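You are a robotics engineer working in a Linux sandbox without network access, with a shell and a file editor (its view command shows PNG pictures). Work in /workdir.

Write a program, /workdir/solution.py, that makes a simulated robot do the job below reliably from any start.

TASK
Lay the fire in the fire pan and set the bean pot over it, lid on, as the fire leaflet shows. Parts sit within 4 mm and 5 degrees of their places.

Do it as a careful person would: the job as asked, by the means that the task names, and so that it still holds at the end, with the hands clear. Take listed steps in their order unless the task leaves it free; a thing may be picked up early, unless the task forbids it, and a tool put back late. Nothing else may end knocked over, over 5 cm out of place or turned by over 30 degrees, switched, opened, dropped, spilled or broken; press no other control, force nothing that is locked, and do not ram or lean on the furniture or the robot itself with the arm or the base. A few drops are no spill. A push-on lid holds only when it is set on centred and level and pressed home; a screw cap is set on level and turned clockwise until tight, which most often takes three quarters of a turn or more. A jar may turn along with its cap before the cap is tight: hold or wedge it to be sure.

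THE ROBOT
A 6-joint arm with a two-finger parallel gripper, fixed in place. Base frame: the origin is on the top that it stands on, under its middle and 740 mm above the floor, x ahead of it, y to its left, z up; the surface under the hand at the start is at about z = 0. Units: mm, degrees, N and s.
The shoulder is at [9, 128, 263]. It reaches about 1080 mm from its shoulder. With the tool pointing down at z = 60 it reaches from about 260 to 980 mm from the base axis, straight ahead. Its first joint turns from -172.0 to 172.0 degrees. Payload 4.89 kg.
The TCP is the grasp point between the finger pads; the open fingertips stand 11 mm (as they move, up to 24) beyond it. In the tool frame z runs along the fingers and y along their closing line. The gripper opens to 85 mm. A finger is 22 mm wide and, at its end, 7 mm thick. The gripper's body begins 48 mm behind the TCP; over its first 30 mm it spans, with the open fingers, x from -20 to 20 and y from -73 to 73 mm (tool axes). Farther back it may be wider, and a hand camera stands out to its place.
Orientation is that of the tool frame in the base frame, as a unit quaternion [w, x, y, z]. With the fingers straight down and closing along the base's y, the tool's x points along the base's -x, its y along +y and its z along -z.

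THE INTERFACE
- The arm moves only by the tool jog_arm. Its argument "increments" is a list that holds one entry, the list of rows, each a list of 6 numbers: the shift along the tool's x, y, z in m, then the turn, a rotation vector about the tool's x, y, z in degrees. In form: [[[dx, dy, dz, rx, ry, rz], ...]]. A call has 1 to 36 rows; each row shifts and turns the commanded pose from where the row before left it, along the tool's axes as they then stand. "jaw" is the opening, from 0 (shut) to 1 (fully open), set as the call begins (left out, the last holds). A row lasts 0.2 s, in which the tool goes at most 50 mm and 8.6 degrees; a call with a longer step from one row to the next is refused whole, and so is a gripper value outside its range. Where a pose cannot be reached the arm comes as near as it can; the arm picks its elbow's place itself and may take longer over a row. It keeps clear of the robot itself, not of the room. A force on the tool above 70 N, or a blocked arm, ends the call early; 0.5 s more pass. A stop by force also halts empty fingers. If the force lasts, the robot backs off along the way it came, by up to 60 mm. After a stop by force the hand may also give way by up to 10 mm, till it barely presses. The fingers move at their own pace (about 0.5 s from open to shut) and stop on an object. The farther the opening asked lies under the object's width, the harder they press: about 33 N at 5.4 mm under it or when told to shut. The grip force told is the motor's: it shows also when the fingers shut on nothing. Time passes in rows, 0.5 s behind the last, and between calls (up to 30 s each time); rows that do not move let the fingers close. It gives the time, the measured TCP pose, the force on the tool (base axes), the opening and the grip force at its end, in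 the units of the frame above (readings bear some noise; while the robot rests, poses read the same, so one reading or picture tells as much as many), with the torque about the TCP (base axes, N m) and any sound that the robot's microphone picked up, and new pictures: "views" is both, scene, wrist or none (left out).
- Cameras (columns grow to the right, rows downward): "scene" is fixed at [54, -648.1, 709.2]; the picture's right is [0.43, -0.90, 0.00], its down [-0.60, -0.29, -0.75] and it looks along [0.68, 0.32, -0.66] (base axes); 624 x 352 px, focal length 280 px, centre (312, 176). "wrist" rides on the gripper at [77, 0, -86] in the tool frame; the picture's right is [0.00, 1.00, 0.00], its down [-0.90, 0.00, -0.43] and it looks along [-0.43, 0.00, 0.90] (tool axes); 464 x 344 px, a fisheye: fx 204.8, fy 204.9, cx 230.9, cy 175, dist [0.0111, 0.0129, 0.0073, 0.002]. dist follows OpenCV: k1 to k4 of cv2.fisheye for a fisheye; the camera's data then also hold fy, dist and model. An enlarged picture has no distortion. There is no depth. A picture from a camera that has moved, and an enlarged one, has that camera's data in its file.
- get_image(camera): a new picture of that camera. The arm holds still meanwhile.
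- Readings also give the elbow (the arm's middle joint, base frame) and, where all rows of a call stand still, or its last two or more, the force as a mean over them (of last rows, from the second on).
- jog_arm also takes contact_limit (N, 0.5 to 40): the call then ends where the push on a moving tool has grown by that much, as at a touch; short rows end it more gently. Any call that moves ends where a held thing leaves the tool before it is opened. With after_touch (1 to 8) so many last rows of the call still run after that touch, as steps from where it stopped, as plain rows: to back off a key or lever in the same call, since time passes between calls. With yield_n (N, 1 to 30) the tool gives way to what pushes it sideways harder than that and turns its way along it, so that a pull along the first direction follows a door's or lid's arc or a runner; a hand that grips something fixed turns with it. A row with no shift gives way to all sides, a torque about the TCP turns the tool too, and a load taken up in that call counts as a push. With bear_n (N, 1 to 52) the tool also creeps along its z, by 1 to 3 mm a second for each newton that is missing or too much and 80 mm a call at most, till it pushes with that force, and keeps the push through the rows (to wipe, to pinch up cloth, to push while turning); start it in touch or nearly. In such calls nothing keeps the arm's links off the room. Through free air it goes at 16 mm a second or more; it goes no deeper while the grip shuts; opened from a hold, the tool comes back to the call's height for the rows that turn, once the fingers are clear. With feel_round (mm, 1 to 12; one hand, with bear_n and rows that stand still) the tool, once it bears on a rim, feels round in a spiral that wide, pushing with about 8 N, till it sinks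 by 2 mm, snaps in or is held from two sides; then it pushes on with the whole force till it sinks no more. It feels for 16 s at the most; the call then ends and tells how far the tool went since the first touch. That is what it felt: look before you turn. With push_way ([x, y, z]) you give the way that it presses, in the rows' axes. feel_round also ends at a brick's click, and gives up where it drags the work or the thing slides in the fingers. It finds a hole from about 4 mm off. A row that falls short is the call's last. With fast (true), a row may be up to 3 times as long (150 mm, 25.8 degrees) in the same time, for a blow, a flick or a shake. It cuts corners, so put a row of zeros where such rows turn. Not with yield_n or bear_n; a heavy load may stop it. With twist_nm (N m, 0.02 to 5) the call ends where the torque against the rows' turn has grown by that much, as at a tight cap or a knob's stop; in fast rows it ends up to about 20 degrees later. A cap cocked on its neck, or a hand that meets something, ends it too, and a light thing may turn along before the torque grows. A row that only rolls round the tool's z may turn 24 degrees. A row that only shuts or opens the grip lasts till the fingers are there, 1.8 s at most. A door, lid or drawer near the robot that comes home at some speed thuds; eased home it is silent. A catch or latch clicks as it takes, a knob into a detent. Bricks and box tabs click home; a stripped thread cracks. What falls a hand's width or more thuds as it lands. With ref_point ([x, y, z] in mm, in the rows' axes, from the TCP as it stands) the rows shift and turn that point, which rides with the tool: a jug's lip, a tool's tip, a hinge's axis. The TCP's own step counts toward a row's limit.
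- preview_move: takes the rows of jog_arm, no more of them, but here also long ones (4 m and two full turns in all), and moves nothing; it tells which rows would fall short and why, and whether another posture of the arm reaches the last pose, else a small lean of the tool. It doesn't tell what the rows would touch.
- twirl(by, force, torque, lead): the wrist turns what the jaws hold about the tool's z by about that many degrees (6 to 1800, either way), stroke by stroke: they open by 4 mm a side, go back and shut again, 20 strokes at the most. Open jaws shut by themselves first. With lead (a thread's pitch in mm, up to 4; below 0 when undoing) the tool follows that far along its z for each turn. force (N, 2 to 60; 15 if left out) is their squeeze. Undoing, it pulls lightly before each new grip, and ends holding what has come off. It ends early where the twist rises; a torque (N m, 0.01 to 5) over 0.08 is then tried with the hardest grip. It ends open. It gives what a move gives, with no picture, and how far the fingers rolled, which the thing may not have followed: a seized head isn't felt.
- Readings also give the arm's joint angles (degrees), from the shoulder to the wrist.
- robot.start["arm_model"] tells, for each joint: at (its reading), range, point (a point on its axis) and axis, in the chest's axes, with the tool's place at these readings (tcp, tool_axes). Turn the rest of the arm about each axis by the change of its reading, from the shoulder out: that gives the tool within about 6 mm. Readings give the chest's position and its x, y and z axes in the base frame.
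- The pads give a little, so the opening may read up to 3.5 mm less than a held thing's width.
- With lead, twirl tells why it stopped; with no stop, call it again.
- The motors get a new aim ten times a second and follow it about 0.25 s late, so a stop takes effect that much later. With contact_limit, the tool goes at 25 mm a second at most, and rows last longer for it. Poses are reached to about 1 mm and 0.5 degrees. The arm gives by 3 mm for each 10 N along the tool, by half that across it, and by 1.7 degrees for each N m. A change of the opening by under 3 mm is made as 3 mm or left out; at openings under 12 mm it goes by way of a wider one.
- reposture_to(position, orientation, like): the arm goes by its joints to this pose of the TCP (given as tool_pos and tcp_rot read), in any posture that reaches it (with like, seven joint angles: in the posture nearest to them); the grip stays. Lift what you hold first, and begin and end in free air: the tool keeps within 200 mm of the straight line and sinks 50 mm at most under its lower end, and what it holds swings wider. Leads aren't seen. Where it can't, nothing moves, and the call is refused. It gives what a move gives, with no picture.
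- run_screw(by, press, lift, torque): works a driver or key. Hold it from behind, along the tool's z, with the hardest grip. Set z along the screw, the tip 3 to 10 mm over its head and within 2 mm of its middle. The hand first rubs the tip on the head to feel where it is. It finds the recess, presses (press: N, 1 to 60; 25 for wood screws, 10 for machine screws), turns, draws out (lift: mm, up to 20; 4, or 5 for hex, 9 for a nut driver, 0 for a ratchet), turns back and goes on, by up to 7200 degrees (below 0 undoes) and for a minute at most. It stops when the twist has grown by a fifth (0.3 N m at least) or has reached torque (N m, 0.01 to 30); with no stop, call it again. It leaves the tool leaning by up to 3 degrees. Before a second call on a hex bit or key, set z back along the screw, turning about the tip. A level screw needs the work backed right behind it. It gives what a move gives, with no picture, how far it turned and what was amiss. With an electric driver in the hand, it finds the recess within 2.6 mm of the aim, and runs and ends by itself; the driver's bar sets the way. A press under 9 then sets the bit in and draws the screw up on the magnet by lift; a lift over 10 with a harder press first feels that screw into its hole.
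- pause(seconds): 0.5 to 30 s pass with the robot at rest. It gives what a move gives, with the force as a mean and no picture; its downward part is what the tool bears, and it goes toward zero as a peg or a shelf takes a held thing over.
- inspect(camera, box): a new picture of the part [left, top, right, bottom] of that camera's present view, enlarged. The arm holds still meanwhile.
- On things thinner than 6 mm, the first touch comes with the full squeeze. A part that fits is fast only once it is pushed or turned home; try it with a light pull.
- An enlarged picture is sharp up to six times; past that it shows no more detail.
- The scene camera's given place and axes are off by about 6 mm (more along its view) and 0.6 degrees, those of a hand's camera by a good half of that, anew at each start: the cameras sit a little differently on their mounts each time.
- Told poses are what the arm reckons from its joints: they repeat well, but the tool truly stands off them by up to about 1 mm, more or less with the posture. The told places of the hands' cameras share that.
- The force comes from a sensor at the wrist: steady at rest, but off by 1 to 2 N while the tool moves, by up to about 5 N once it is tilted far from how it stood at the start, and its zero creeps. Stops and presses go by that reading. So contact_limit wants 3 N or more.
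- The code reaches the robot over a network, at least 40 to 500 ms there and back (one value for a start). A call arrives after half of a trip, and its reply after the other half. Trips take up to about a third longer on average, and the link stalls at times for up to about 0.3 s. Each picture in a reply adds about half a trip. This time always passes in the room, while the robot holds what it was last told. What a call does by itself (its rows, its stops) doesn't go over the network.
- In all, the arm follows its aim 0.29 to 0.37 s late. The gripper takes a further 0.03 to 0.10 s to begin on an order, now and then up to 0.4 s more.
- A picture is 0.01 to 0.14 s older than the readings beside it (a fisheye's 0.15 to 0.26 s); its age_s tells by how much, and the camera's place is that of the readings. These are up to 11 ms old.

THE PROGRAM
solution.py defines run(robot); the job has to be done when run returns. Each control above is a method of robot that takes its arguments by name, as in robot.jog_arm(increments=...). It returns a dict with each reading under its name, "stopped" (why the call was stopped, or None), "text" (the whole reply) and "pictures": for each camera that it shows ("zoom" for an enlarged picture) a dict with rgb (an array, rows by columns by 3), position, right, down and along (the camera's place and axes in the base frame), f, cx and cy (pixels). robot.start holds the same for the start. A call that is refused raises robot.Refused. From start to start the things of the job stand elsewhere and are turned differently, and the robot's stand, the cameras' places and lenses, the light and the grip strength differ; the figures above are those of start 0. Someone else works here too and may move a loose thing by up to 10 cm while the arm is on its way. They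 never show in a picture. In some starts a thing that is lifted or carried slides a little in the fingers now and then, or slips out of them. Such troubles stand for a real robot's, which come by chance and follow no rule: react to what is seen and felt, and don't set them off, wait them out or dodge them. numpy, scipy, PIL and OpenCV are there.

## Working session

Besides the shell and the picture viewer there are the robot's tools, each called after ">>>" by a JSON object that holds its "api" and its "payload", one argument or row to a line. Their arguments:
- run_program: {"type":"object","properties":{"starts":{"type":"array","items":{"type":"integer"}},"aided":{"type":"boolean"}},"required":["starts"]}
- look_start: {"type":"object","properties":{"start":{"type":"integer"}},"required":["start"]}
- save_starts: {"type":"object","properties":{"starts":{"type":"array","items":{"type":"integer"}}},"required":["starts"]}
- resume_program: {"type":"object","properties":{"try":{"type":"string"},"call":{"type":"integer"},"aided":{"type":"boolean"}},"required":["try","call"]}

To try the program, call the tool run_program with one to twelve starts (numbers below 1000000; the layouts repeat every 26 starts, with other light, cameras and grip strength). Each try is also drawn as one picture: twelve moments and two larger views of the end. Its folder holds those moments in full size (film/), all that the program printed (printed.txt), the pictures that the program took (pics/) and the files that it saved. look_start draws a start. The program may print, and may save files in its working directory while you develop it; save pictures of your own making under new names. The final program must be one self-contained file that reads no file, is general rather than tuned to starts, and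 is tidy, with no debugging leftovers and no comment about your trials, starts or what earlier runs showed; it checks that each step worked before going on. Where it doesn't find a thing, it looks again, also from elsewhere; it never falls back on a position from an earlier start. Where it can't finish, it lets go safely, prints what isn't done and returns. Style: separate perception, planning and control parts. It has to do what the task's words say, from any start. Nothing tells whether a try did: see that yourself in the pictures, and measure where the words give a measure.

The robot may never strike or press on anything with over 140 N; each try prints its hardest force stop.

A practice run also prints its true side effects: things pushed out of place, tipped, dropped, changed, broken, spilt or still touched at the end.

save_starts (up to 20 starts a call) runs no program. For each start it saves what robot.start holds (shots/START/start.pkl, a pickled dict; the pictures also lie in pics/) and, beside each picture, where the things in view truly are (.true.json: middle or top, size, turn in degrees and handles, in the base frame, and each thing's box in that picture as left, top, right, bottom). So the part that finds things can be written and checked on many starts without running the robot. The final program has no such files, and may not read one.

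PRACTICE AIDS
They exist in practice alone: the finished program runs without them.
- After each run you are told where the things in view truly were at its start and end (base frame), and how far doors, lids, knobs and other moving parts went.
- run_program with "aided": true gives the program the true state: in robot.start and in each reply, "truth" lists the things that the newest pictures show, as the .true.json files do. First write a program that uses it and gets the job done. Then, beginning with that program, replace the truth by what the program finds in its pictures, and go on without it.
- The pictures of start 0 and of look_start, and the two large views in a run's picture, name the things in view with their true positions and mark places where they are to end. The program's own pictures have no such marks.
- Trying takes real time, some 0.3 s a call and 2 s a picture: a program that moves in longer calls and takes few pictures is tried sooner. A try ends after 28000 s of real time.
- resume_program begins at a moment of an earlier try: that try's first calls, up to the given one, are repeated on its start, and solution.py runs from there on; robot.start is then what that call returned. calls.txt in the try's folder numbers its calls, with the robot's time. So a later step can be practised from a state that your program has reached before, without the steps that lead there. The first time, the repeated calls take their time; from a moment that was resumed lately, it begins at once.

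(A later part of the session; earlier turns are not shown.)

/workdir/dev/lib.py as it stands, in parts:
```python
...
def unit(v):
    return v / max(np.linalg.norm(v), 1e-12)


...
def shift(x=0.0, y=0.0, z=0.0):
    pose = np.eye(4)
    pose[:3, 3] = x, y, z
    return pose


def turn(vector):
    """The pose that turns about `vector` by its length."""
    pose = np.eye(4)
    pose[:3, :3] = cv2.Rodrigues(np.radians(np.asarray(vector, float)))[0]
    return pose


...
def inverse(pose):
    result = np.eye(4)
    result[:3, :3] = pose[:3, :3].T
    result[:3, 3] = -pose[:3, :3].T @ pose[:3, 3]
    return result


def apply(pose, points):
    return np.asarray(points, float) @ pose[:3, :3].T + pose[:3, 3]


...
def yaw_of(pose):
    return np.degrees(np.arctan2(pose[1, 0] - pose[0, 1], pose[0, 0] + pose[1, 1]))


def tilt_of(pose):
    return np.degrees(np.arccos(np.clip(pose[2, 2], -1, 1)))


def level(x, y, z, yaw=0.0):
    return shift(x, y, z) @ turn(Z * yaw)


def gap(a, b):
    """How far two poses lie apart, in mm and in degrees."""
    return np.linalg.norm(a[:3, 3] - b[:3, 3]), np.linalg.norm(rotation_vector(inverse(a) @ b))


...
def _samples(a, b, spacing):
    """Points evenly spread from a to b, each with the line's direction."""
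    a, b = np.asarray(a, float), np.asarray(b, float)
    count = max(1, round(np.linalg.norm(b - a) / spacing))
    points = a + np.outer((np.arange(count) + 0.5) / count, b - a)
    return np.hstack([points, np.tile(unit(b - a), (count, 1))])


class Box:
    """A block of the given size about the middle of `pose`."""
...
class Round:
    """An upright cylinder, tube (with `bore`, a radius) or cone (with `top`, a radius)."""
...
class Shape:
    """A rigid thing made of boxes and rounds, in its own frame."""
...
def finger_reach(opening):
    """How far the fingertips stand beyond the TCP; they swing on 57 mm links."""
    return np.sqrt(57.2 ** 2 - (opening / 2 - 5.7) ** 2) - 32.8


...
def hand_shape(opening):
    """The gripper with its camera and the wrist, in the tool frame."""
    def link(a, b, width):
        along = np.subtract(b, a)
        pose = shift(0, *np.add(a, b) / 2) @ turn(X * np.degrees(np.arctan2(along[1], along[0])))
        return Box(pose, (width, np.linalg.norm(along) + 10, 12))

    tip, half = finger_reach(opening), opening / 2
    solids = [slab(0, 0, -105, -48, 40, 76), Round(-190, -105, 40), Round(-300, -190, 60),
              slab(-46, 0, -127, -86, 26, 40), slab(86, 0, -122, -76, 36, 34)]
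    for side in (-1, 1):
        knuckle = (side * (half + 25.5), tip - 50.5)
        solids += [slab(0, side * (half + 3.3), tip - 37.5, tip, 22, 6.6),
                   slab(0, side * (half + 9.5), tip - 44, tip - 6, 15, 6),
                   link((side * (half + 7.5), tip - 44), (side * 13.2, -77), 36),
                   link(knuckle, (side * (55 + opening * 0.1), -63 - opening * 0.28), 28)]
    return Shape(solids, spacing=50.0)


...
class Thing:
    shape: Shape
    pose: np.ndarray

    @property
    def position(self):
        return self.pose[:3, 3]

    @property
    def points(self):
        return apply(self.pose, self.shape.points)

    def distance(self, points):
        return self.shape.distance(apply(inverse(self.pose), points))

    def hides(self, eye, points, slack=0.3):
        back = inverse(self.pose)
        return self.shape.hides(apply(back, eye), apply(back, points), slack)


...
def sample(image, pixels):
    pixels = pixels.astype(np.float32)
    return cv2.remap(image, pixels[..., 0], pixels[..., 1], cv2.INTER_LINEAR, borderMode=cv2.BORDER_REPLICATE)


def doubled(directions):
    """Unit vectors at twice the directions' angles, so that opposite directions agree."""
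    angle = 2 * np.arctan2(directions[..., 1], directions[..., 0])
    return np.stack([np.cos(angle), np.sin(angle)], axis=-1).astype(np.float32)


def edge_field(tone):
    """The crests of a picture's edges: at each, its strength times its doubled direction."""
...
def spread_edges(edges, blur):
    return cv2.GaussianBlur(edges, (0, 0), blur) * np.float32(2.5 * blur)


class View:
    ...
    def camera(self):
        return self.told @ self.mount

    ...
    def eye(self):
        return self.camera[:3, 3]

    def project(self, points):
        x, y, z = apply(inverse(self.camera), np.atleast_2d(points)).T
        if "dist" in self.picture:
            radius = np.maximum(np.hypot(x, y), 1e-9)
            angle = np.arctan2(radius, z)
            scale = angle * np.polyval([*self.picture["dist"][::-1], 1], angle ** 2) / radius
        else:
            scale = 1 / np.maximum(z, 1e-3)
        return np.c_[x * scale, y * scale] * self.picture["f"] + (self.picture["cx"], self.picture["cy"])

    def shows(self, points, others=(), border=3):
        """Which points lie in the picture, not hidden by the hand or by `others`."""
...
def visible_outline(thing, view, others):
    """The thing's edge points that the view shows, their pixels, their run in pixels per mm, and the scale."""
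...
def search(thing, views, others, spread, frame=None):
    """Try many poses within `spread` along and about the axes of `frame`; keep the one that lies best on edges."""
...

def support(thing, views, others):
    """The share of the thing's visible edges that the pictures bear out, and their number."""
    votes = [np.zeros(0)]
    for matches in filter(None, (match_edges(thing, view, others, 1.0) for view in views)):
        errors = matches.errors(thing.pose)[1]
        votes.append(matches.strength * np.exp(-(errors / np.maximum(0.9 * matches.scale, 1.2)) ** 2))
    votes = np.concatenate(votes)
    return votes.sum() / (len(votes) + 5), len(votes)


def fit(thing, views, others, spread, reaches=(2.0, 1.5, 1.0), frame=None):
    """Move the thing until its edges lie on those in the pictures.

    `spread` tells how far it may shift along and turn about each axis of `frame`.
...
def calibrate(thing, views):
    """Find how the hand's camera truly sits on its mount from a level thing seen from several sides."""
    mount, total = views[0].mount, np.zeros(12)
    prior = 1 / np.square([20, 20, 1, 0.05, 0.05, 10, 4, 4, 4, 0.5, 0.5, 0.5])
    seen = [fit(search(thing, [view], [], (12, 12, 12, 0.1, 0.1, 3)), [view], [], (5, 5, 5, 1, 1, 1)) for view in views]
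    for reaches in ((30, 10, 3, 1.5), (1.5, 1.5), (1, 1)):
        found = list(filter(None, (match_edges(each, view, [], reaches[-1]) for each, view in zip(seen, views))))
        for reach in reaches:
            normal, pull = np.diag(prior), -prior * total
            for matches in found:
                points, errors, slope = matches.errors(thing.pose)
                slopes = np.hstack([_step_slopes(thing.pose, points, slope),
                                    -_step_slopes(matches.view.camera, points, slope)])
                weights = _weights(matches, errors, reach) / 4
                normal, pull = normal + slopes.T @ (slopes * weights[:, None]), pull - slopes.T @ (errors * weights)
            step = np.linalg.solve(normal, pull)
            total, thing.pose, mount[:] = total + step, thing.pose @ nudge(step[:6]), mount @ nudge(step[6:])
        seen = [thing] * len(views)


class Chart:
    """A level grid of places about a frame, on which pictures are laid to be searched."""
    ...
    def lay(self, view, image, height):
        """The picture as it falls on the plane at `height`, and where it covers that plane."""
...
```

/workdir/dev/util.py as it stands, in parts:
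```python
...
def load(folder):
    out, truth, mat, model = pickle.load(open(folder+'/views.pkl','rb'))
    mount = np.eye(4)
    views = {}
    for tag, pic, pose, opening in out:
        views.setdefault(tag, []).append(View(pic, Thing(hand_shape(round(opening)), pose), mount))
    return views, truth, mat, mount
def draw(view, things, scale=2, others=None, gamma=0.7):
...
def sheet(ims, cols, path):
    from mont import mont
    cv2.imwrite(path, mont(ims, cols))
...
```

```bash
cd /workdir; python - <<'EOF'
p='src/10_geometry.py'; s=open(p).read()
s=s.replace('''    """Points evenly spread from a to b, each with the line's direction."""
    a, b = np.asarray(a, float), np.asarray(b, float)
    count = max(1, round(np.linalg.norm(b - a) / spacing))''','''    """Points spread from a to b, each with the line's direction; on short lines they lie closer."""
    a, b = np.asarray(a, float), np.asarray(b, float)
    count = max(1, round(np.sqrt(25 * np.linalg.norm(b - a)) / spacing))''')
open(p,'w').write(s)
EOF
cat > src/20_models.py <<'EOF'


# ======================================================================================
# Models: the parts, the leaflet's plan and the robot's own shape
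# ======================================================================================

MAT_SIZE = np.array([838.0, 334.0, 12.0])
MAT_TOP = MAT_SIZE[2]
PAN_FLOOR, PAN_RIM, RIB_TOP, SOCKET_TOP = 4.0, 20.0, 10.5, 35.5
GRATE_HEIGHT, STARTER_SIDE, STICK_SIDE, STICK_LENGTH = 11.0, 30.0, 18.0, 125.0
COLLAR_TOP, LEG_LENGTH, HOLDER_HEIGHT = 109.0, 128.0, 20.0
RING_HEIGHT, REST_HEIGHT, POT_FOOT, POT_HEIGHT = 8.0, 9.0, 6.0, 56.0
LID_PLUG, KNOB_LOW, KNOB_TOP = 6.0, 24.0, 38.0
STICK_OFFSET, STICK_LAYERS = 40.0, 4
CORNERS = [(83.0 * a, 83.0 * b) for a, b in ((1, 1), (-1, 1), (-1, -1), (1, -1))]
QUARTERS = [turn(Z * angle) for angle in (0, 90, 180, 270)]


def slab(x, y, low, high, length, width, **options):
    return Box(shift(x, y, (low + high) / 2), (length, width, high - low), **options)


def four_times(box):
    return [Box(quarter @ box.pose, 2 * box.half, box.bevel, box.seen) for quarter in QUARTERS]


@dataclass(frozen=True, eq=False)
class Kind:
    """A sort of part: its shape, and how it is told from the rest."""
    name: str
    shape: Shape
    period: float       # the turn about z after which it looks the same; 0 if it is round
    face: float         # the height, in its own frame, of the outline that shows from above
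    colour: str
    stands: tuple = (0.0,)      # how high over the mat it may rest


MAT = Shape([slab(0, 0, 0, MAT_TOP, *MAT_SIZE[:2])], spacing=3.0)
HOLDER = Shape([Round(0, HOLDER_HEIGHT, 12, bore=7)], spacing=2.5)
RING_RESTS = Shape([slab(x, 0, 0, REST_HEIGHT, 8, 116) for x in (-29, 29)])
PAN = Kind("pan", Shape([slab(0, 0, 0, PAN_FLOOR, 204, 204, seen=False),
                         *four_times(slab(0, 101.2, PAN_FLOOR, PAN_RIM, 180, 3)),
                         *four_times(slab(0, 68.5, PAN_FLOOR, RIB_TOP, 50, 3.6)),
                         *[Round(PAN_FLOOR, SOCKET_TOP, 10.6, bore=6.2, at=corner) for corner in CORNERS]], 3.0),
           90, PAN_RIM, "iron")
GRATE = Kind("grate", Shape([*[slab(0, y, 0, GRATE_HEIGHT, 130, 9) for y in (-60.5, 60.5)],
                             *[slab(x, 0, 0, GRATE_HEIGHT, 9, 112) for x in (-60.5, -30.25, 0, 30.25, 60.5)],
                             slab(0, 0, 0, GRATE_HEIGHT, 60, 32)], 3.0), 180, GRATE_HEIGHT, "iron")
STARTER = Kind("starter", Shape([Box(shift(), [STARTER_SIDE] * 3, bevel=0.4)], 2.5), 90, STARTER_SIDE / 2, "wood")
STICK = Kind("stick", Shape([Box(shift(), (STICK_LENGTH, STICK_SIDE, STICK_SIDE), bevel=0.3)], 2.0),
             180, STICK_SIDE / 2, "wood")
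LEG = Kind("leg", Shape([Round(0, COLLAR_TOP - 4, 6), Round(COLLAR_TOP - 4, COLLAR_TOP, 10),
                         Round(COLLAR_TOP, 119, 4), Round(119, LEG_LENGTH, 4, top=1)], 2.0), 0, COLLAR_TOP, "steel")
LEG_IN_HOLDER = Kind("leg", Shape(LEG.shape.solids + HOLDER.solids, 2.0), 0, HOLDER_HEIGHT, "wood")
RING = Kind("ring", Shape([Round(0, RING_HEIGHT, 50, bore=34),
                           *four_times(Box(turn(Z * 45) @ shift(78, 0, RING_HEIGHT / 2), (64, 12, RING_HEIGHT))),
                           *[Round(0, RING_HEIGHT, 11.5, bore=5.75, at=corner) for corner in CORNERS]], 3.5),
            90, RING_HEIGHT, "iron", (REST_HEIGHT, 0.0))
POT = Kind("pot", Shape([Round(POT_FOOT, POT_HEIGHT, 49, bore=47), Round(POT_FOOT, 36, 47, seen=False),
                         Round(0, POT_FOOT, 32, seen=False),
                         *[slab(x, 0, 42, 50, 18, 28, bevel=0.9) for x in (-57, 57)]], 3.0), 180, POT_HEIGHT, "blue")
LID = Kind("lid", Shape([Round(LID_PLUG, LID_PLUG + 2, 50), Round(LID_PLUG + 2, 16, 49, top=6, seen=False),
                         Round(0, LID_PLUG, 45, seen=False), Round(16, KNOB_LOW, 5, seen=False),
                         Round(KNOB_LOW, KNOB_TOP, 10.3)], 3.0), 0, LID_PLUG + 2, "blue")

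PEDESTAL = Shape([slab(0, -43, 64, 101, 302, 350), Round(101, 330, 78, at=(60, 0))])


def finger_reach(opening):
    """How far the fingertips stand beyond the TCP; they swing on 57 mm links."""
    return np.sqrt(57.2 ** 2 - (opening / 2 - 5.7) ** 2) - 32.8


@lru_cache(maxsize=None)
def hand_shape(opening):
    """The gripper with its camera and the wrist, in the tool frame."""
    def link(a, b, width):
        along = np.subtract(b, a)
        pose = shift(0, *np.add(a, b) / 2) @ turn(X * np.degrees(np.arctan2(along[1], along[0])))
        return Box(pose, (width, np.linalg.norm(along) + 10, 12))

    tip, half = finger_reach(opening), opening / 2
    solids = [slab(0, 0, -105, -48, 40, 76), Round(-190, -105, 40), Round(-300, -190, 60),
              slab(-46, 0, -127, -86, 26, 40), slab(86, 0, -122, -76, 36, 34)]
    for side in (-1, 1):
        knuckle = (side * (half + 25.5), tip - 50.5)
        solids += [slab(0, side * (half + 3.3), tip - 37.5, tip, 22, 6.6),
                   slab(0, side * (half + 9.5), tip - 44, tip - 6, 15, 6),
                   link((side * (half + 7.5), tip - 44), (side * 13.2, -77), 36),
                   link(knuckle, (side * (55 + opening * 0.1), -63 - opening * 0.28), 28)]
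    return Shape(solids, spacing=50.0)


@dataclass(eq=False)
class Thing:
    shape: Shape
    pose: np.ndarray

    @property
    def position(self):
        return self.pose[:3, 3]

    @property
    def points(self):
        return apply(self.pose, self.shape.points)

    def distance(self, points):
        return self.shape.distance(apply(inverse(self.pose), points))

    def hides(self, eye, points, slack=0.3):
        back = inverse(self.pose)
        return self.shape.hides(apply(back, eye), apply(back, points), slack)
EOF
cat > src/35_find.py <<'EOF'


COLOUR_CUES = {"wood": (1.0, 1.0, 1.0), "iron": (-0.5, 0.0, -3.0), "blue": (0.0, -0.5, -2.0), "steel": (0.0, 0.0, 0.0)}


@lru_cache(maxsize=None)
def _stencils(kind, pitch):
    """For each turn of a part: its outline from above as an edge field, and its face against its surround."""
    lines = kind.shape.outline(Z * 1e4)
    lines = lines[(abs(lines[:, 2] - kind.face) < 17) & (abs(lines[:, 5]) < 0.5)]
    half = int(np.hypot(*lines[:, :2].T).max() / pitch) + 6
    grid = np.dstack([*np.meshgrid(*[np.arange(-half, half + 1) * pitch] * 2), np.zeros((2 * half + 1,) * 2)])
    stencils = []
    for yaw in np.arange(0, kind.period or 1, 90 / np.ceil(half * pitch / 4)):
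        spin = turn(Z * yaw)
        column, row = (np.round(apply(spin, lines[:, :3])[:, :2] / pitch).astype(int) + half).T
        outline = np.zeros((*grid.shape[:2], 2), np.float32)
        np.add.at(outline, (row, column), doubled(apply(spin, lines[:, 3:])) / len(lines))
        places = apply(inverse(spin), grid.reshape(-1, 3))
        depth = np.min([kind.shape.distance(places + Z * (kind.face - down)) for down in (1, 9)], axis=0)
        inside, around = depth < 0, (depth > 3) & (depth < 12)
        stencils.append((yaw, outline, (inside / inside.sum() - around / around.sum()).reshape(grid.shape[:2])))
    return stencils


def propose(kind, view, chart, count):
    """The likeliest places of a part in one picture, as (score, pose), best first."""
    height = MAT_TOP + kind.stands[0] - kind.shape.points[:, 2].min()
    tone, covered = chart.lay(view, view.tone, height + kind.face)
    edges = spread_edges(edge_field(tone) * covered[..., None], 1.2)
    cue, stencils, scores = tone @ np.float32(COLOUR_CUES[kind.colour]), _stencils(kind, chart.pitch), []
    for _, outline, face in stencils:
        score = sum(cv2.filter2D(edges[..., i], -1, outline[..., i], borderType=cv2.BORDER_CONSTANT) for i in (0, 1))
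        scores.append((score + 0.3 * np.tanh(cv2.filter2D(cue, -1, face.astype(np.float32)) / 0.3)) * covered)
    best, turns = np.max(scores, axis=0), np.argmax(scores, axis=0)
    peaks = np.argwhere((best == ndimage.maximum_filter(best, 9)) & (best > 0.22))
    peaks = sorted(map(tuple, peaks), key=lambda peak: -best[peak])[:count]
    return [(best[peak], chart.pose(*peak, stencils[turns[peak]][0], height)) for peak in peaks]


def has_colour(kind, thing, views, others):
    """Whether the upper faces of the thing have its kind's colour."""
    points = kind.shape.points[abs(kind.shape.points[:, 2] - kind.face + 3) < 6]
    points = apply(thing.pose, points - Z * 0.2)
    tones = [sample(view.tone, view.project(points)[None])[0][view.shows(points, others)] for view in views]
    tones = np.vstack(tones)
    if len(tones) < 5:
        return False
    _, red, blue = np.median(tones, axis=0) * (1, 1, -1)
    return {"wood": red - blue > 0.08, "blue": blue - red > 0.15, "iron": 0 < blue < 0.25, "steel": True}[kind.colour]


def stances(kind, pose, mat):
    """The ways that a part may rest at a place: on the mat, beside it, or tipped over its edge."""
    low, (x, y, _), yaw = kind.shape.points[:, 2].min(), pose[:3, 3], yaw_of(pose)
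    on_mat = [level(x, y, MAT_TOP + stand - low, yaw) for stand in kind.stands]
    foot = apply(inverse(mat.pose) @ on_mat[0], kind.shape.points[kind.shape.points[:, 2] < low + 1])
    outside = (abs(foot[:, :2]) - MAT_SIZE[:2] / 2).max(axis=1)
    middle = abs(foot[:, :2].mean(axis=0)) - MAT_SIZE[:2] / 2
    if middle.max() < -25:
        return on_mat
    beside = level(x, y, -low, yaw)
    if outside.min() > 8:
        return [beside]
    outward = mat.pose[:3, middle.argmax()] * np.sign(foot[:, middle.argmax()].mean())
    tipped = []
    for down in (outward, *(axis * np.sign(axis @ outward) for axis in on_mat[0][:3, :2].T if kind.period)):
        length = np.ptp(foot @ mat.pose[:3, :3].T @ down)
        angle = min(23.0, np.degrees(MAT_TOP / (0.55 * length)))
        tipped.append(shift(x, y, MAT_TOP - 2 - low) @ turn(np.cross(Z, down) * angle) @ turn(Z * yaw))
    return [*on_mat, beside, *tipped]


def settle(kind, pose, views, others, reach):
    """The pose near `pose` that the pictures bear out best, with the share of its edges that they show."""
    spin = np.degrees(reach / kind.shape.radius) if kind.period else 0.01
    tipped = tilt_of(pose) > 4
    rise, lean = (4.0, np.array([5.0, 3.0])) if tipped else (1.5, np.array([0.3, 0.3]))
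    frame = level(*pose[:3, 3], yaw_of(pose))
    thing = search(Thing(kind.shape, pose), views, others, (reach, reach, rise, *lean, min(spin, 15)), frame)
    frame[:3, 3] = thing.position
    thing = fit(thing, views, others, (3, 3, rise / 2, *lean, min(spin, 5)), frame=frame)
    share, count = support(thing, views, others)
    return thing, share * (count >= 20)


def locate(kind, pose, views, others, mat):
    """Check a proposed place, in each way that the part may rest there."""
    views = [view for view in views if view.shows(apply(pose, kind.shape.points[::9]), others).mean() > 0.3]
    views = sorted(views, key=lambda view: np.linalg.norm(view.eye - pose[:3, 3]))[:3]
    tries = [settle(kind, stance, views, others, 8.0) for stance in stances(kind, pose, mat)] if views else []
    thing, share = max(tries, key=lambda pair: pair[1] - 0.03 * (tilt_of(pair[0].pose) > 4), default=(None, 0))
    return (thing, share) if share and has_colour(kind, thing, views, others) else (None, 0)


def overlap(a, b):
    """Whether two things would take up the same space."""
    if np.linalg.norm(a.position - b.position) > a.shape.radius + b.shape.radius:
        return False
    return (b.distance(a.points) < 1).mean() > 0.12 or (a.distance(b.points) < 1).mean() > 0.12


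def detect(kind, count, views, others, mat, least=0.4):
    """Up to `count` parts of a kind in the pictures, apart from the things that are known; the surest first."""
    proposals = []
    for view in views:
        x, y, _ = apply(view.camera, view.middle_ray * view.eye[2] / -(view.camera[2, :3] @ view.middle_ray))
        chart = Chart(level(x, y, 0, yaw_of(mat.pose)), [min(0.9 * view.eye[2], 330)] * 2, 2.5)
        proposals += propose(kind, view, chart, 4 + 3 * count)
    found, tried = [], []
    for score, pose in sorted(proposals, key=lambda proposal: -proposal[0]):
        guess, sure = Thing(kind.shape, pose), [thing for thing, share in found if share > 0.6]
        if len(sure) >= count or len(tried) >= 6 + 3 * count:
            break
        if any(gap(pose, other)[0] < 5 for other in tried) or any(overlap(guess, other) for other in [*others, *sure]):
            continue
        tried.append(pose)
        thing, share = locate(kind, pose, views, others, mat)
        if share > least:
            found.append((thing, share))
    kept = []
    for thing, share in sorted(found, key=lambda pair: -pair[1]):
        if not any(overlap(thing, other) for other in [*others, *(pair[0] for pair in kept)]):
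            kept.append((thing, share))
    return kept
EOF
python - <<'EOF'
p='/workdir/src/30_view.py'; s=open(p).read()
s=s.replace('''    def project(self, points):''','''    @property
    def middle_ray(self):
        """The way that the picture's middle looks, in the camera's axes."""
        height, width = self.colour.shape[:2]
        return unit(np.array([width / 2 - self.picture["cx"], height / 2 - self.picture["cy"], self.picture["f"]]))

    def project(self, points):''')
s=s.replace("((30, 10, 3, 1.5), (1.5, 1.5), (1, 1))","((30, 10, 3, 1.5), (1.5, 1.5, 1.5), (1, 1, 1), (1, 1, 1))")
open(p,'w').write(s)
EOF
cat src/[1-5]*.py > dev/lib.py
cat > dev/t8.py <<'EOF'
from util import *
names={'fire grate':GRATE,'fire starter':STARTER,'kindling stick':STICK,'steel leg':LEG_IN_HOLDER,'pot ring':RING,'blue bean pot':POT}
for s in map(int,sys.argv[1:]):
    views, truth, matpose, mount = load(f'runs/012_start{s}')
    mat=Thing(MAT,matpose); V=views['survey']
    t0=time.time()
    pans=detect(PAN,1,V[1:3],[],mat,0.25); pan=pans[0][0]
    calibrate(pan,views['pan'])
    frame=mat.pose
    mat=search(mat,V,[pan],(70,25,.1,.01,.01,3),frame); mat=search(mat,V,[pan],(10,5,.1,.01,.01,.6),mat.pose); mat=fit(mat,V,[pan],(5,5,.1,.01,.01,1))
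    print('==',s,'pan',[round(p[1],2) for p in pans],(inverse(mat.pose)@pan.pose)[:3,3],round(yaw_of(inverse(mat.pose)@pan.pose),1),round(time.time()-t0,1))
    known=[pan,Thing(PEDESTAL,np.eye(4))]
    for kind,n in ((GRATE,1),(RING,1),(POT,1),(LID,1),(LEG_IN_HOLDER,4),(STICK,8),(STARTER,1)):
        t0=time.time()
        f=detect(kind,n,V,known,mat,0.3)
        T=[t for t in truth if names.get(t['name']) is kind]
        o=[]
        for th,sh in f:
            if T:
                t=min(T,key=lambda t:np.linalg.norm((t['centre']-th.position)[:2]))
                c=apply(th.pose,(0,0,(th.shape.points[:,2].min()+th.shape.points[:,2].max())/2))
                e=np.linalg.norm(c-t['centre'])
                o.append(f"{sh:.2f}/{e:.0f}"+(f"@{th.position.round()}" if e>6 else '')+(f"T{tilt_of(th.pose):.0f}:{t['tilt']%90}" if tilt_of(th.pose)>4 or t['tilt']%90 else ''))
            else: o.append(f"{sh:.2f}@{th.position.round()}T{tilt_of(th.pose):.0f}")
        print('  ',kind.name,round(time.time()-t0,1),' '.join(o))
        known+=[th for th,sh in f[:n]]
    sheet([draw(v,[k for k in known if k.shape is not PEDESTAL],scale=1.6,others=known) for v in V],2,f'dev/s{s}.png')
EOF
python dev/t8.py 0 5 21
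```

```text
== 0 pan [np.float64(0.59)] [ 0.94 57.33 13.38] 0.2 3.5
   grate 2.7 0.75/1
   ring 2.1 0.73/2
   pot 3.2 0.58/2
   lid 0.2 0.71@[264. -56.  12.]T0
   leg 1.6 0.70/1 0.68/1 0.66/2 0.41/180@[575. 304.   1.] 0.35/542@[972.  40.  12.] 0.31/307@[736.  12.  13.] 0.30/76@[483. -22.  13.]
   stick 2.6 0.89/1 0.85/2T11:11 0.79/1 0.78/2 0.76/1 0.74/2 0.73/1 0.70/6@[943. -92.  18.]T15:0
   starter 0.7 0.69/2
== 5 pan [np.float64(0.58)] [ 1.85 54.44 11.32] 0.4 2.1
   grate 2.1 0.80/3
   ring 1.6 0.65/2
   pot 1.5 0.69/4
   lid 0.2 0.67@[ 150. -227.   11.]T0
   leg 1.8 0.73/2 0.72/2 0.70/3 0.40/465@[ 645. -621.   12.] 0.35/471@[ 609. -658.   12.]
   stick 6.1 0.74/4 0.67/2 0.67/2 0.64/3 0.63/4 0.63/2 0.62/2 0.58/124@[ 561. -846.    8.] 0.57/423@[200.  41.  17.]T11:0 0.47/281@[ 554. -233.   19.]T9:0 0.40/48@[ 564. -751.    8.] 0.40/98@[ 274. -442.   21.] 0.39/216@[  41. -234.   20.]T21:0 0.36/120@[ 387. -575.    9.] 0.31/368@[416. -86.  10.]
   starter 0.9 0.76/3T24:23
== 21 pan [np.float64(0.59), np.float64(0.31)] [-1.75 57.11 14.02] -0.0 3.1
   grate 2.3 0.65/2
   ring 1.7 0.70/2
   pot 2.8 0.52/1
   lid 0.2 0.74@[ 296. -131.   12.]T0
   leg 1.0 0.79/1 0.76/3 0.76/2 0.72/2
   stick 6.0 0.85/2 0.82/2 0.79/4T18:19 0.79/2 0.67/2 0.64/3 0.61/2T26:27 0.59/2 0.52/267@[518. 176.  22.] 0.44/207@[669. 186.  21.] 0.42/137@[ 400. -167.   10.]T0:27 0.38/49@[ 749. -187.    9.]T0:19 0.37/198@[744. 191.   9.] 0.37/342@[ 195. -163.   20.]T10:27 0.37/295@[436. 185.   9.]
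   starter 0.9 0.71/2
```

View /workdir/dev/s5.png

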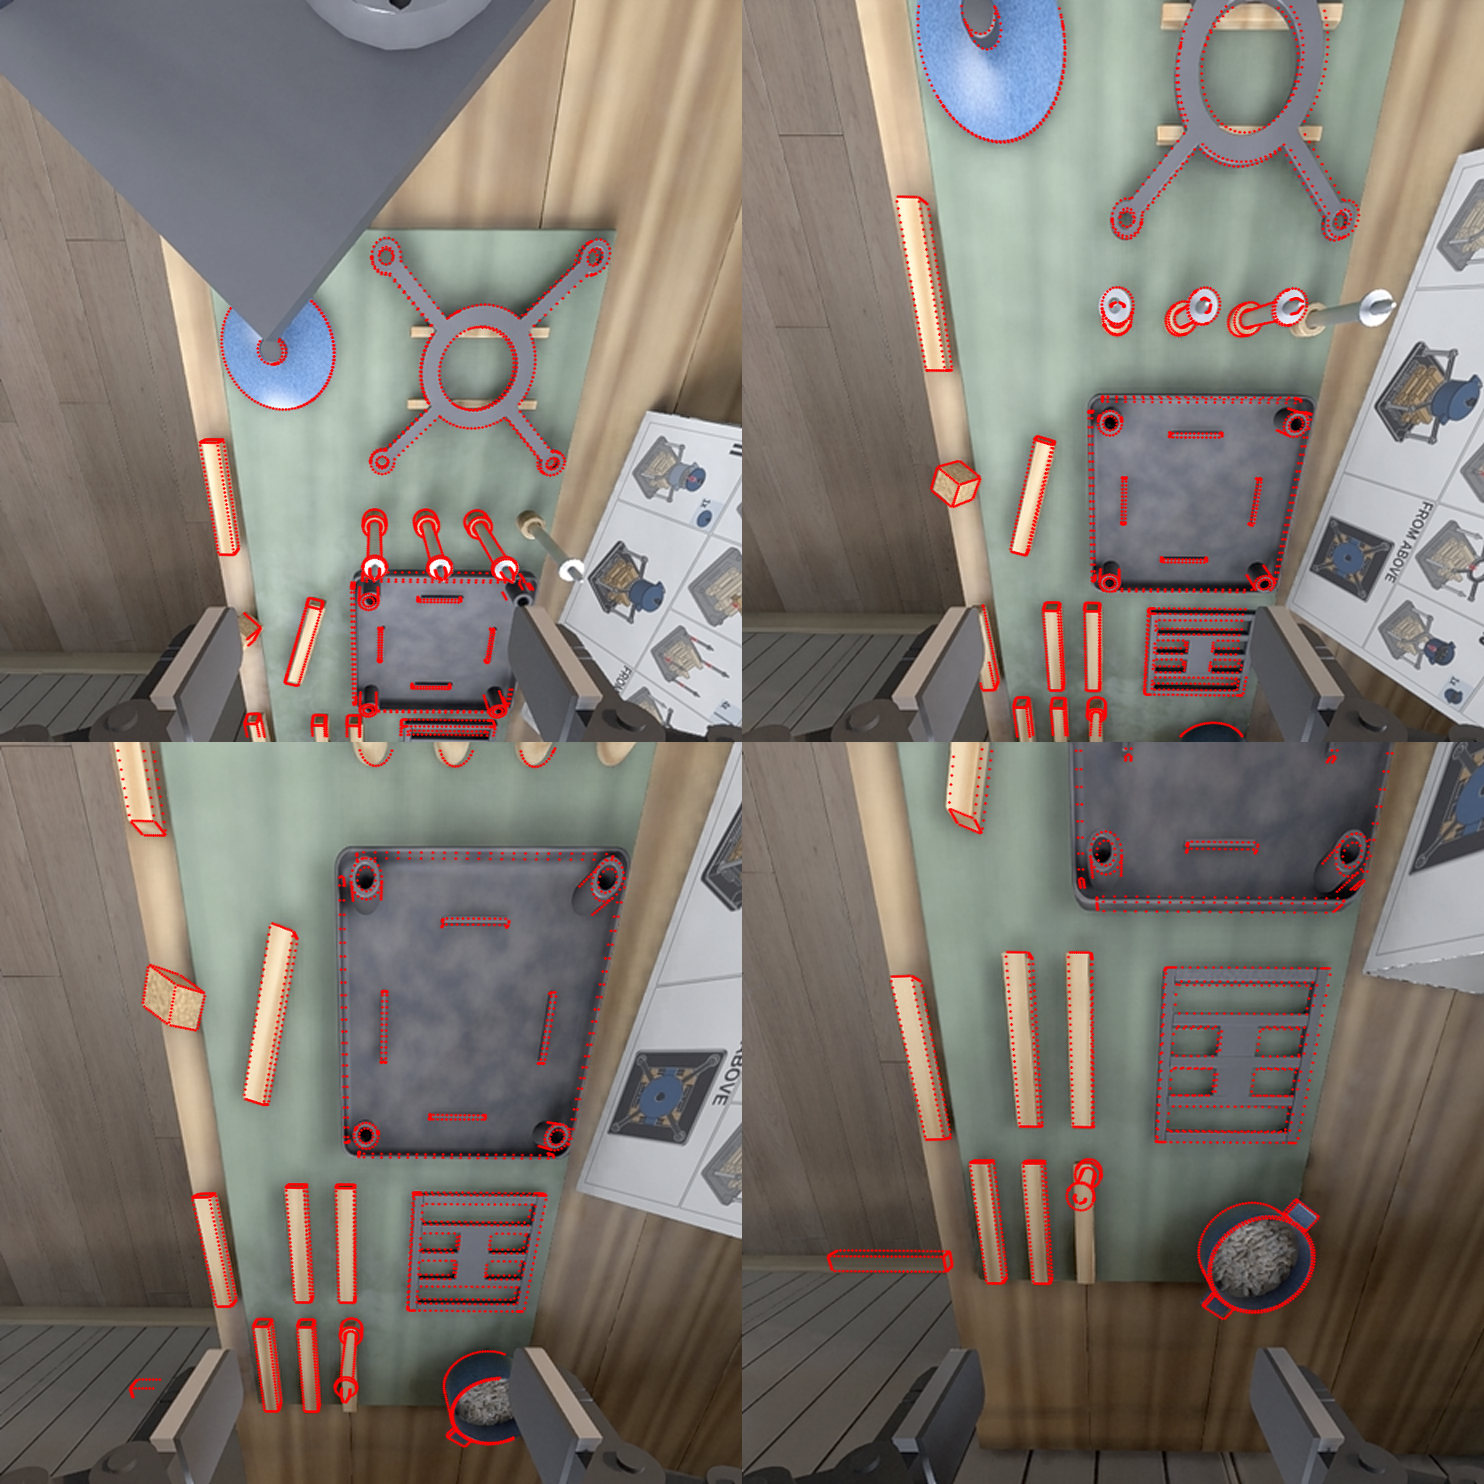

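```bash
cd /workdir; python - <<'EOF'
p='src/30_view.py'; s=open(p).read()
a=s.index('def support'); b=s.index('def fit')
s=s[:a]+'''def support(thing, views, others):
    """The share of the thing's visible edges that the pictures bear out, and their number."""
    votes = [np.zeros(0)]
    for view in views:
        _, pixels, along, scale = visible_outline(thing, view, others)
        if len(pixels):
            edges = sample(view.edges(max(1.0, 0.8 * scale.mean())), pixels[None])[0]
            votes.append(np.clip(2 * (edges * doubled(along)).sum(axis=1), -0.5, 1))
    votes = np.concatenate(votes)
    return votes.sum() / (len(votes) + 5), len(votes)


'''+s[b:]
open(p,'w').write(s)

p='src/20_models.py'; s=open(p).read()
s=s.replace("    face: float         # the height, in its own frame, of the outline that shows from above","    faces: tuple        # the heights, in its own frame, of the outlines that show from above")
s=s.replace('90, PAN_RIM, "iron"','90, (PAN_RIM,), "iron"').replace('180, GRATE_HEIGHT, "iron"','180, (GRATE_HEIGHT,), "iron"').replace('90, STARTER_SIDE / 2, "wood"','90, (STARTER_SIDE / 2,), "wood"')
s=s.replace('180, STICK_SIDE / 2, "wood"','180, (STICK_SIDE / 2,), "wood"').replace('0, COLLAR_TOP, "steel"','0, (COLLAR_TOP,), "steel"').replace('0, HOLDER_HEIGHT, "wood"','0, (HOLDER_HEIGHT, COLLAR_TOP), "wood"')
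s=s.replace('90, RING_HEIGHT, "iron"','90, (RING_HEIGHT,), "iron"').replace('180, POT_HEIGHT, "blue"','180, (POT_HEIGHT,), "blue"').replace('0, LID_PLUG + 2, "blue"','0, (LID_PLUG + 2,), "blue"')
open(p,'w').write(s)

p='src/35_find.py'; s=open(p).read()
s=s.replace("def _stencils(kind, pitch):","def _stencils(kind, face, pitch):").replace("abs(lines[:, 2] - kind.face) < 17","abs(lines[:, 2] - face) < 17").replace("Z * (kind.face - down)","Z * (face - down)")
s=s.replace("def propose(kind, view, chart, count):","def propose(kind, face, view, chart, count):").replace("height + kind.face)","height + face)").replace("_stencils(kind, chart.pitch)","_stencils(kind, face, chart.pitch)")
s=s.replace("for _, outline, face in stencils:","for _, outline, patch in stencils:").replace("face.astype(np.float32)","patch.astype(np.float32)")
s=s.replace("kind.face + 3","kind.faces[0] + 3")
s=s.replace("        proposals += propose(kind, view, chart, 4 + 3 * count)\n","""        for face in kind.faces:
            proposals += propose(kind, face, view, chart, 6 + 3 * count)
    proposals = [(score, pose) for score, pose in proposals if mat.distance(pose[None, :3, 3])[0] < SEARCH_MARGIN]
""")
s=s.replace("COLOUR_CUES =","SEARCH_MARGIN = 150.0\nCOLOUR_CUES =")
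s=s.replace('''def settle(''','''def unrest(thing, mat):
    """By how many mm a thing beside or over the mat's edge would sink into what bears it, or hover over it."""
    over_mat, over_table = mat.distance(thing.points).min(), thing.points[:, 2].min()
    if tilt_of(thing.pose) > 4:
        return max(abs(over_mat), abs(over_table))
    return max(-over_mat, -over_table, 0)


def settle(''')
s=s.replace('''    thing, share = max(tries, key=lambda pair: pair[1] - 0.03 * (tilt_of(pair[0].pose) > 4), default=(None, 0))
''','''    tries = [(thing, share - 0.04 * max(0, unrest(thing, mat) - 2) - 0.03 * (tilt_of(thing.pose) > 4))
             for thing, share in tries]
    thing, share = max(tries, key=lambda pair: pair[1], default=(None, 0))
''').replace("if share and has_colour","if share > 0 and has_colour")
s=s.replace("if middle.max() < -25:","if middle.max() < -25 or kind is LEG_IN_HOLDER:")
open(p,'w').write(s)
p='dev/t8.py'; s=open(p).read()
s=s.replace("calibrate(pan,views['pan'])","pan.pose=level(*pan.position[:2],12,yaw_of(pan.pose)); calibrate(pan,views['pan']+V[1:3])").replace("[round(p[1],2) for p in pans]","[round(float(p[1]),2) for p in pans]")
s=s.replace("known+=[th for th,sh in f[:n]]","known+=[th for th,sh in f[:n] if sh>.45]").replace("mat,0.3)","mat,0.25)")
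open(p,'w').write(s)
EOF
cat src/[1-5]*.py > dev/lib.py; (python dev/t8.py 0 5 21 2 > dev/o1.txt &  python dev/t8.py 8 10 17 23 > dev/o2.txt; wait); cat dev/o1.txt dev/o2.txt | cut -c1-260
```

```text
== 0 pan [0.71] [ 0.78 56.68 12.1 ] 0.1 3.9
   grate 2.9 0.87/1
   ring 2.8 0.88/2
   pot 2.7 0.79/2
   lid 0.6 0.90@[264. -56.  12.]T0
   leg 3.7 0.84/2 0.79/1 0.77/1 0.41/542@[972.  40.  12.] 0.35/471@[896. -40.  12.]
   stick 3.4 0.90/1 0.85/1 0.83/1 0.83/1T10:11 0.82/2 0.78/1 0.73/1 0.69/1
   starter 1.3 0.73/1
== 5 pan [0.72] [ 0.81 55.56 11.72] 0.4 2.5
   grate 2.8 0.91/2
   ring 2.4 0.93/1
   pot 2.0 0.83/3
   lid 0.6 0.97@[ 150. -226.   12.]T0
   leg 3.3 0.86/2 0.84/2 0.81/2 0.80/2
   stick 4.6 0.92/2 0.88/3 0.88/2 0.84/3 0.82/2 0.81/2 0.81/2 0.80/1
   starter 1.6 0.79/2T23:23
== 21 pan [0.72] [-0.88 54.74 12.26] 0.6 2.0
   grate 2.7 0.88/1
   ring 2.2 0.86/1
   pot 3.6 0.80/1
   lid 0.5 0.95@[ 295. -132.   12.]T0
   leg 3.4 0.89/2 0.87/1 0.86/1 0.85/1
   stick 3.5 0.90/1 0.89/1 0.87/1 0.86/1T15:19 0.78/1 0.76/1 0.64/1 0.64/4T0:27
   starter 1.4 0.76/2
== 2 pan [0.72] [-0.6  57.29 12.17] -0.0 1.7
   grate 2.8 0.89/2
   ring 2.5 0.91/2
   pot 3.4 0.76/2
   lid 0.6 0.98@[ 313. -390.   13.]T0
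   leg 3.8 0.84/3 0.83/2 0.81/2 0.79/2
   stick 3.0 0.86/2 0.84/2 0.83/2 0.82/1 0.82/1 0.81/1 0.78/2 0.75/2
   starter 0.7 0.83/1
== 8 pan [0.72] [ 1.74 56.6  11.8 ] 90.1 4.1
   grate 3.2 0.89/2
   ring 2.7 0.86/2
   pot 2.1 0.80/2
   lid 0.6 0.96@[ 148. -227.   12.]T0
   leg 2.4 0.85/0 0.84/1 0.83/0 0.81/1
   stick 4.6 0.91/1 0.84/1 0.84/1 0.83/2 0.82/2 0.80/1 0.78/2 0.73/1
   starter 2.0 0.81/2
== 10 pan [0.75] [ 0.06 55.52 12.01] 0.3 2.3
   grate 2.8 0.91/1
   ring 2.6 0.93/1
   pot 1.8 0.85/2
   lid 0.5 0.97@[289. -21.  12.]T0
   leg 2.5 0.86/1 0.85/1 0.82/1 0.80/1
   stick 3.3 0.92/0 0.91/2 0.84/1 0.83/2 0.83/2 0.83/1 0.81/1 0.69/2T20:21
   starter 1.1 0.89/1
== 17 pan [0.72] [ 1.35 56.25 11.79] -0.2 2.8
   grate 3.1 0.91/1
   ring 2.5 0.92/2
   pot 2.1 0.87/0
   lid 0.6 0.97@[309. -84.  11.]T0
   leg 1.8 0.87/1 0.85/0 0.82/1 0.78/2
   stick 4.3 0.92/0 0.89/1 0.87/0 0.84/0 0.83/1 0.81/0 0.78/1 0.67/1
   starter 1.3 0.88/1
== 23 pan [0.74] [-0.04 57.01 12.16] 90.0 3.1
   grate 3.2 0.91/1
   ring 2.0 0.94/1
   pot 2.1 0.85/1
   lid 0.5 0.98@[265. -54.  13.]T0
   leg 2.2 0.85/1 0.84/1 0.83/1 0.80/2
   stick 5.6 0.91/1 0.88/0 0.88/1 0.87/0 0.87/1T10:11 0.87/0 0.81/0 0.81/0
   starter 1.1 0.86/1
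```

```bash
cd /workdir; cat > dev/t9.py <<'EOF'
from util import *
for s in (0,5,2):
    views, truth, matpose, mount = load(f'runs/012_start{s}')
    mat=Thing(MAT,matpose); V=views['survey']
    pan=detect(PAN,1,V[1:3],[],mat,0.25)[0][0]; pan.pose=level(*pan.position[:2],12,yaw_of(pan.pose))
    calibrate(pan,views['pan']+V[1:3])
    T=np.array([t['centre'] for t in truth if t['name']=='steel leg'])
    for face in LEG_IN_HOLDER.faces:
      for view in V[:2]:
        x, y, _ = apply(view.camera, view.middle_ray * view.eye[2] / -(view.camera[2, :3] @ view.middle_ray))
        chart = Chart(level(x, y, 0, yaw_of(mat.pose)), [min(0.9 * view.eye[2], 330)] * 2, 2.5)
        P=propose(LEG_IN_HOLDER,face,view,chart,100)
        print(s,face,[(i,round(float(sc),2),int(np.linalg.norm(T[:,:2]-p[:2,3],axis=1).argmin())) for i,(sc,p) in enumerate(P) if np.linalg.norm(T[:,:2]-p[:2,3],axis=1).min()<7],[round(float(sc),2) for sc,p in P[:20:3]])
EOF
python dev/t9.py
```

```text
0 20.0 [(4, 0.81, 0), (5, 0.76, 1), (6, 0.74, 2), (10, 0.64, 3)] [0.96, 0.83, 0.74, 0.65, 0.59, 0.51, 0.48]
0 20.0 [(3, 0.98, 2), (4, 0.86, 1), (18, 0.52, 3)] [1.07, 0.98, 0.73, 0.66, 0.62, 0.55, 0.52]
0 109.0 [(0, 1.04, 2), (1, 1.01, 0), (2, 0.99, 1), (9, 0.58, 3)] [1.04, 0.73, 0.67, 0.58, 0.55, 0.52, 0.5]
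0 109.0 [(0, 1.08, 1), (1, 1.07, 2), (2, 1.06, 0), (7, 0.64, 3)] [1.08, 0.78, 0.68, 0.61, 0.58, 0.58, 0.55]
5 20.0 [(3, 0.82, 1), (6, 0.71, 0), (8, 0.64, 3), (9, 0.62, 2)] [1.07, 0.82, 0.71, 0.62, 0.61, 0.54, 0.5]
5 20.0 [(0, 1.05, 0), (2, 0.85, 2), (6, 0.71, 1), (21, 0.54, 3)] [1.05, 0.79, 0.71, 0.63, 0.61, 0.59, 0.56]
5 109.0 [(0, 1.14, 0), (1, 1.01, 1), (2, 0.92, 2), (3, 0.86, 3)] [1.14, 0.86, 0.6, 0.57, 0.54, 0.53, 0.5]
5 109.0 [(0, 1.04, 0), (1, 0.93, 1), (2, 0.84, 2), (3, 0.83, 3)] [1.04, 0.83, 0.64, 0.61, 0.61, 0.58, 0.56]
2 20.0 [(3, 0.81, 1), (4, 0.78, 0), (5, 0.78, 2), (10, 0.61, 3)] [0.99, 0.81, 0.76, 0.62, 0.57, 0.56, 0.53]
2 20.0 [(4, 0.8, 2), (13, 0.61, 3)] [1.12, 0.95, 0.69, 0.66, 0.62, 0.58, 0.55]
2 109.0 [(0, 1.06, 1), (1, 0.99, 0), (2, 0.89, 2), (15, 0.56, 3)] [1.06, 0.83, 0.71, 0.66, 0.61, 0.56, 0.49]
2 109.0 [(0, 1.13, 2), (1, 1.0, 1), (2, 0.99, 0), (4, 0.76, 3)] [1.13, 0.79, 0.74, 0.67, 0.64, 0.58, 0.54]
```

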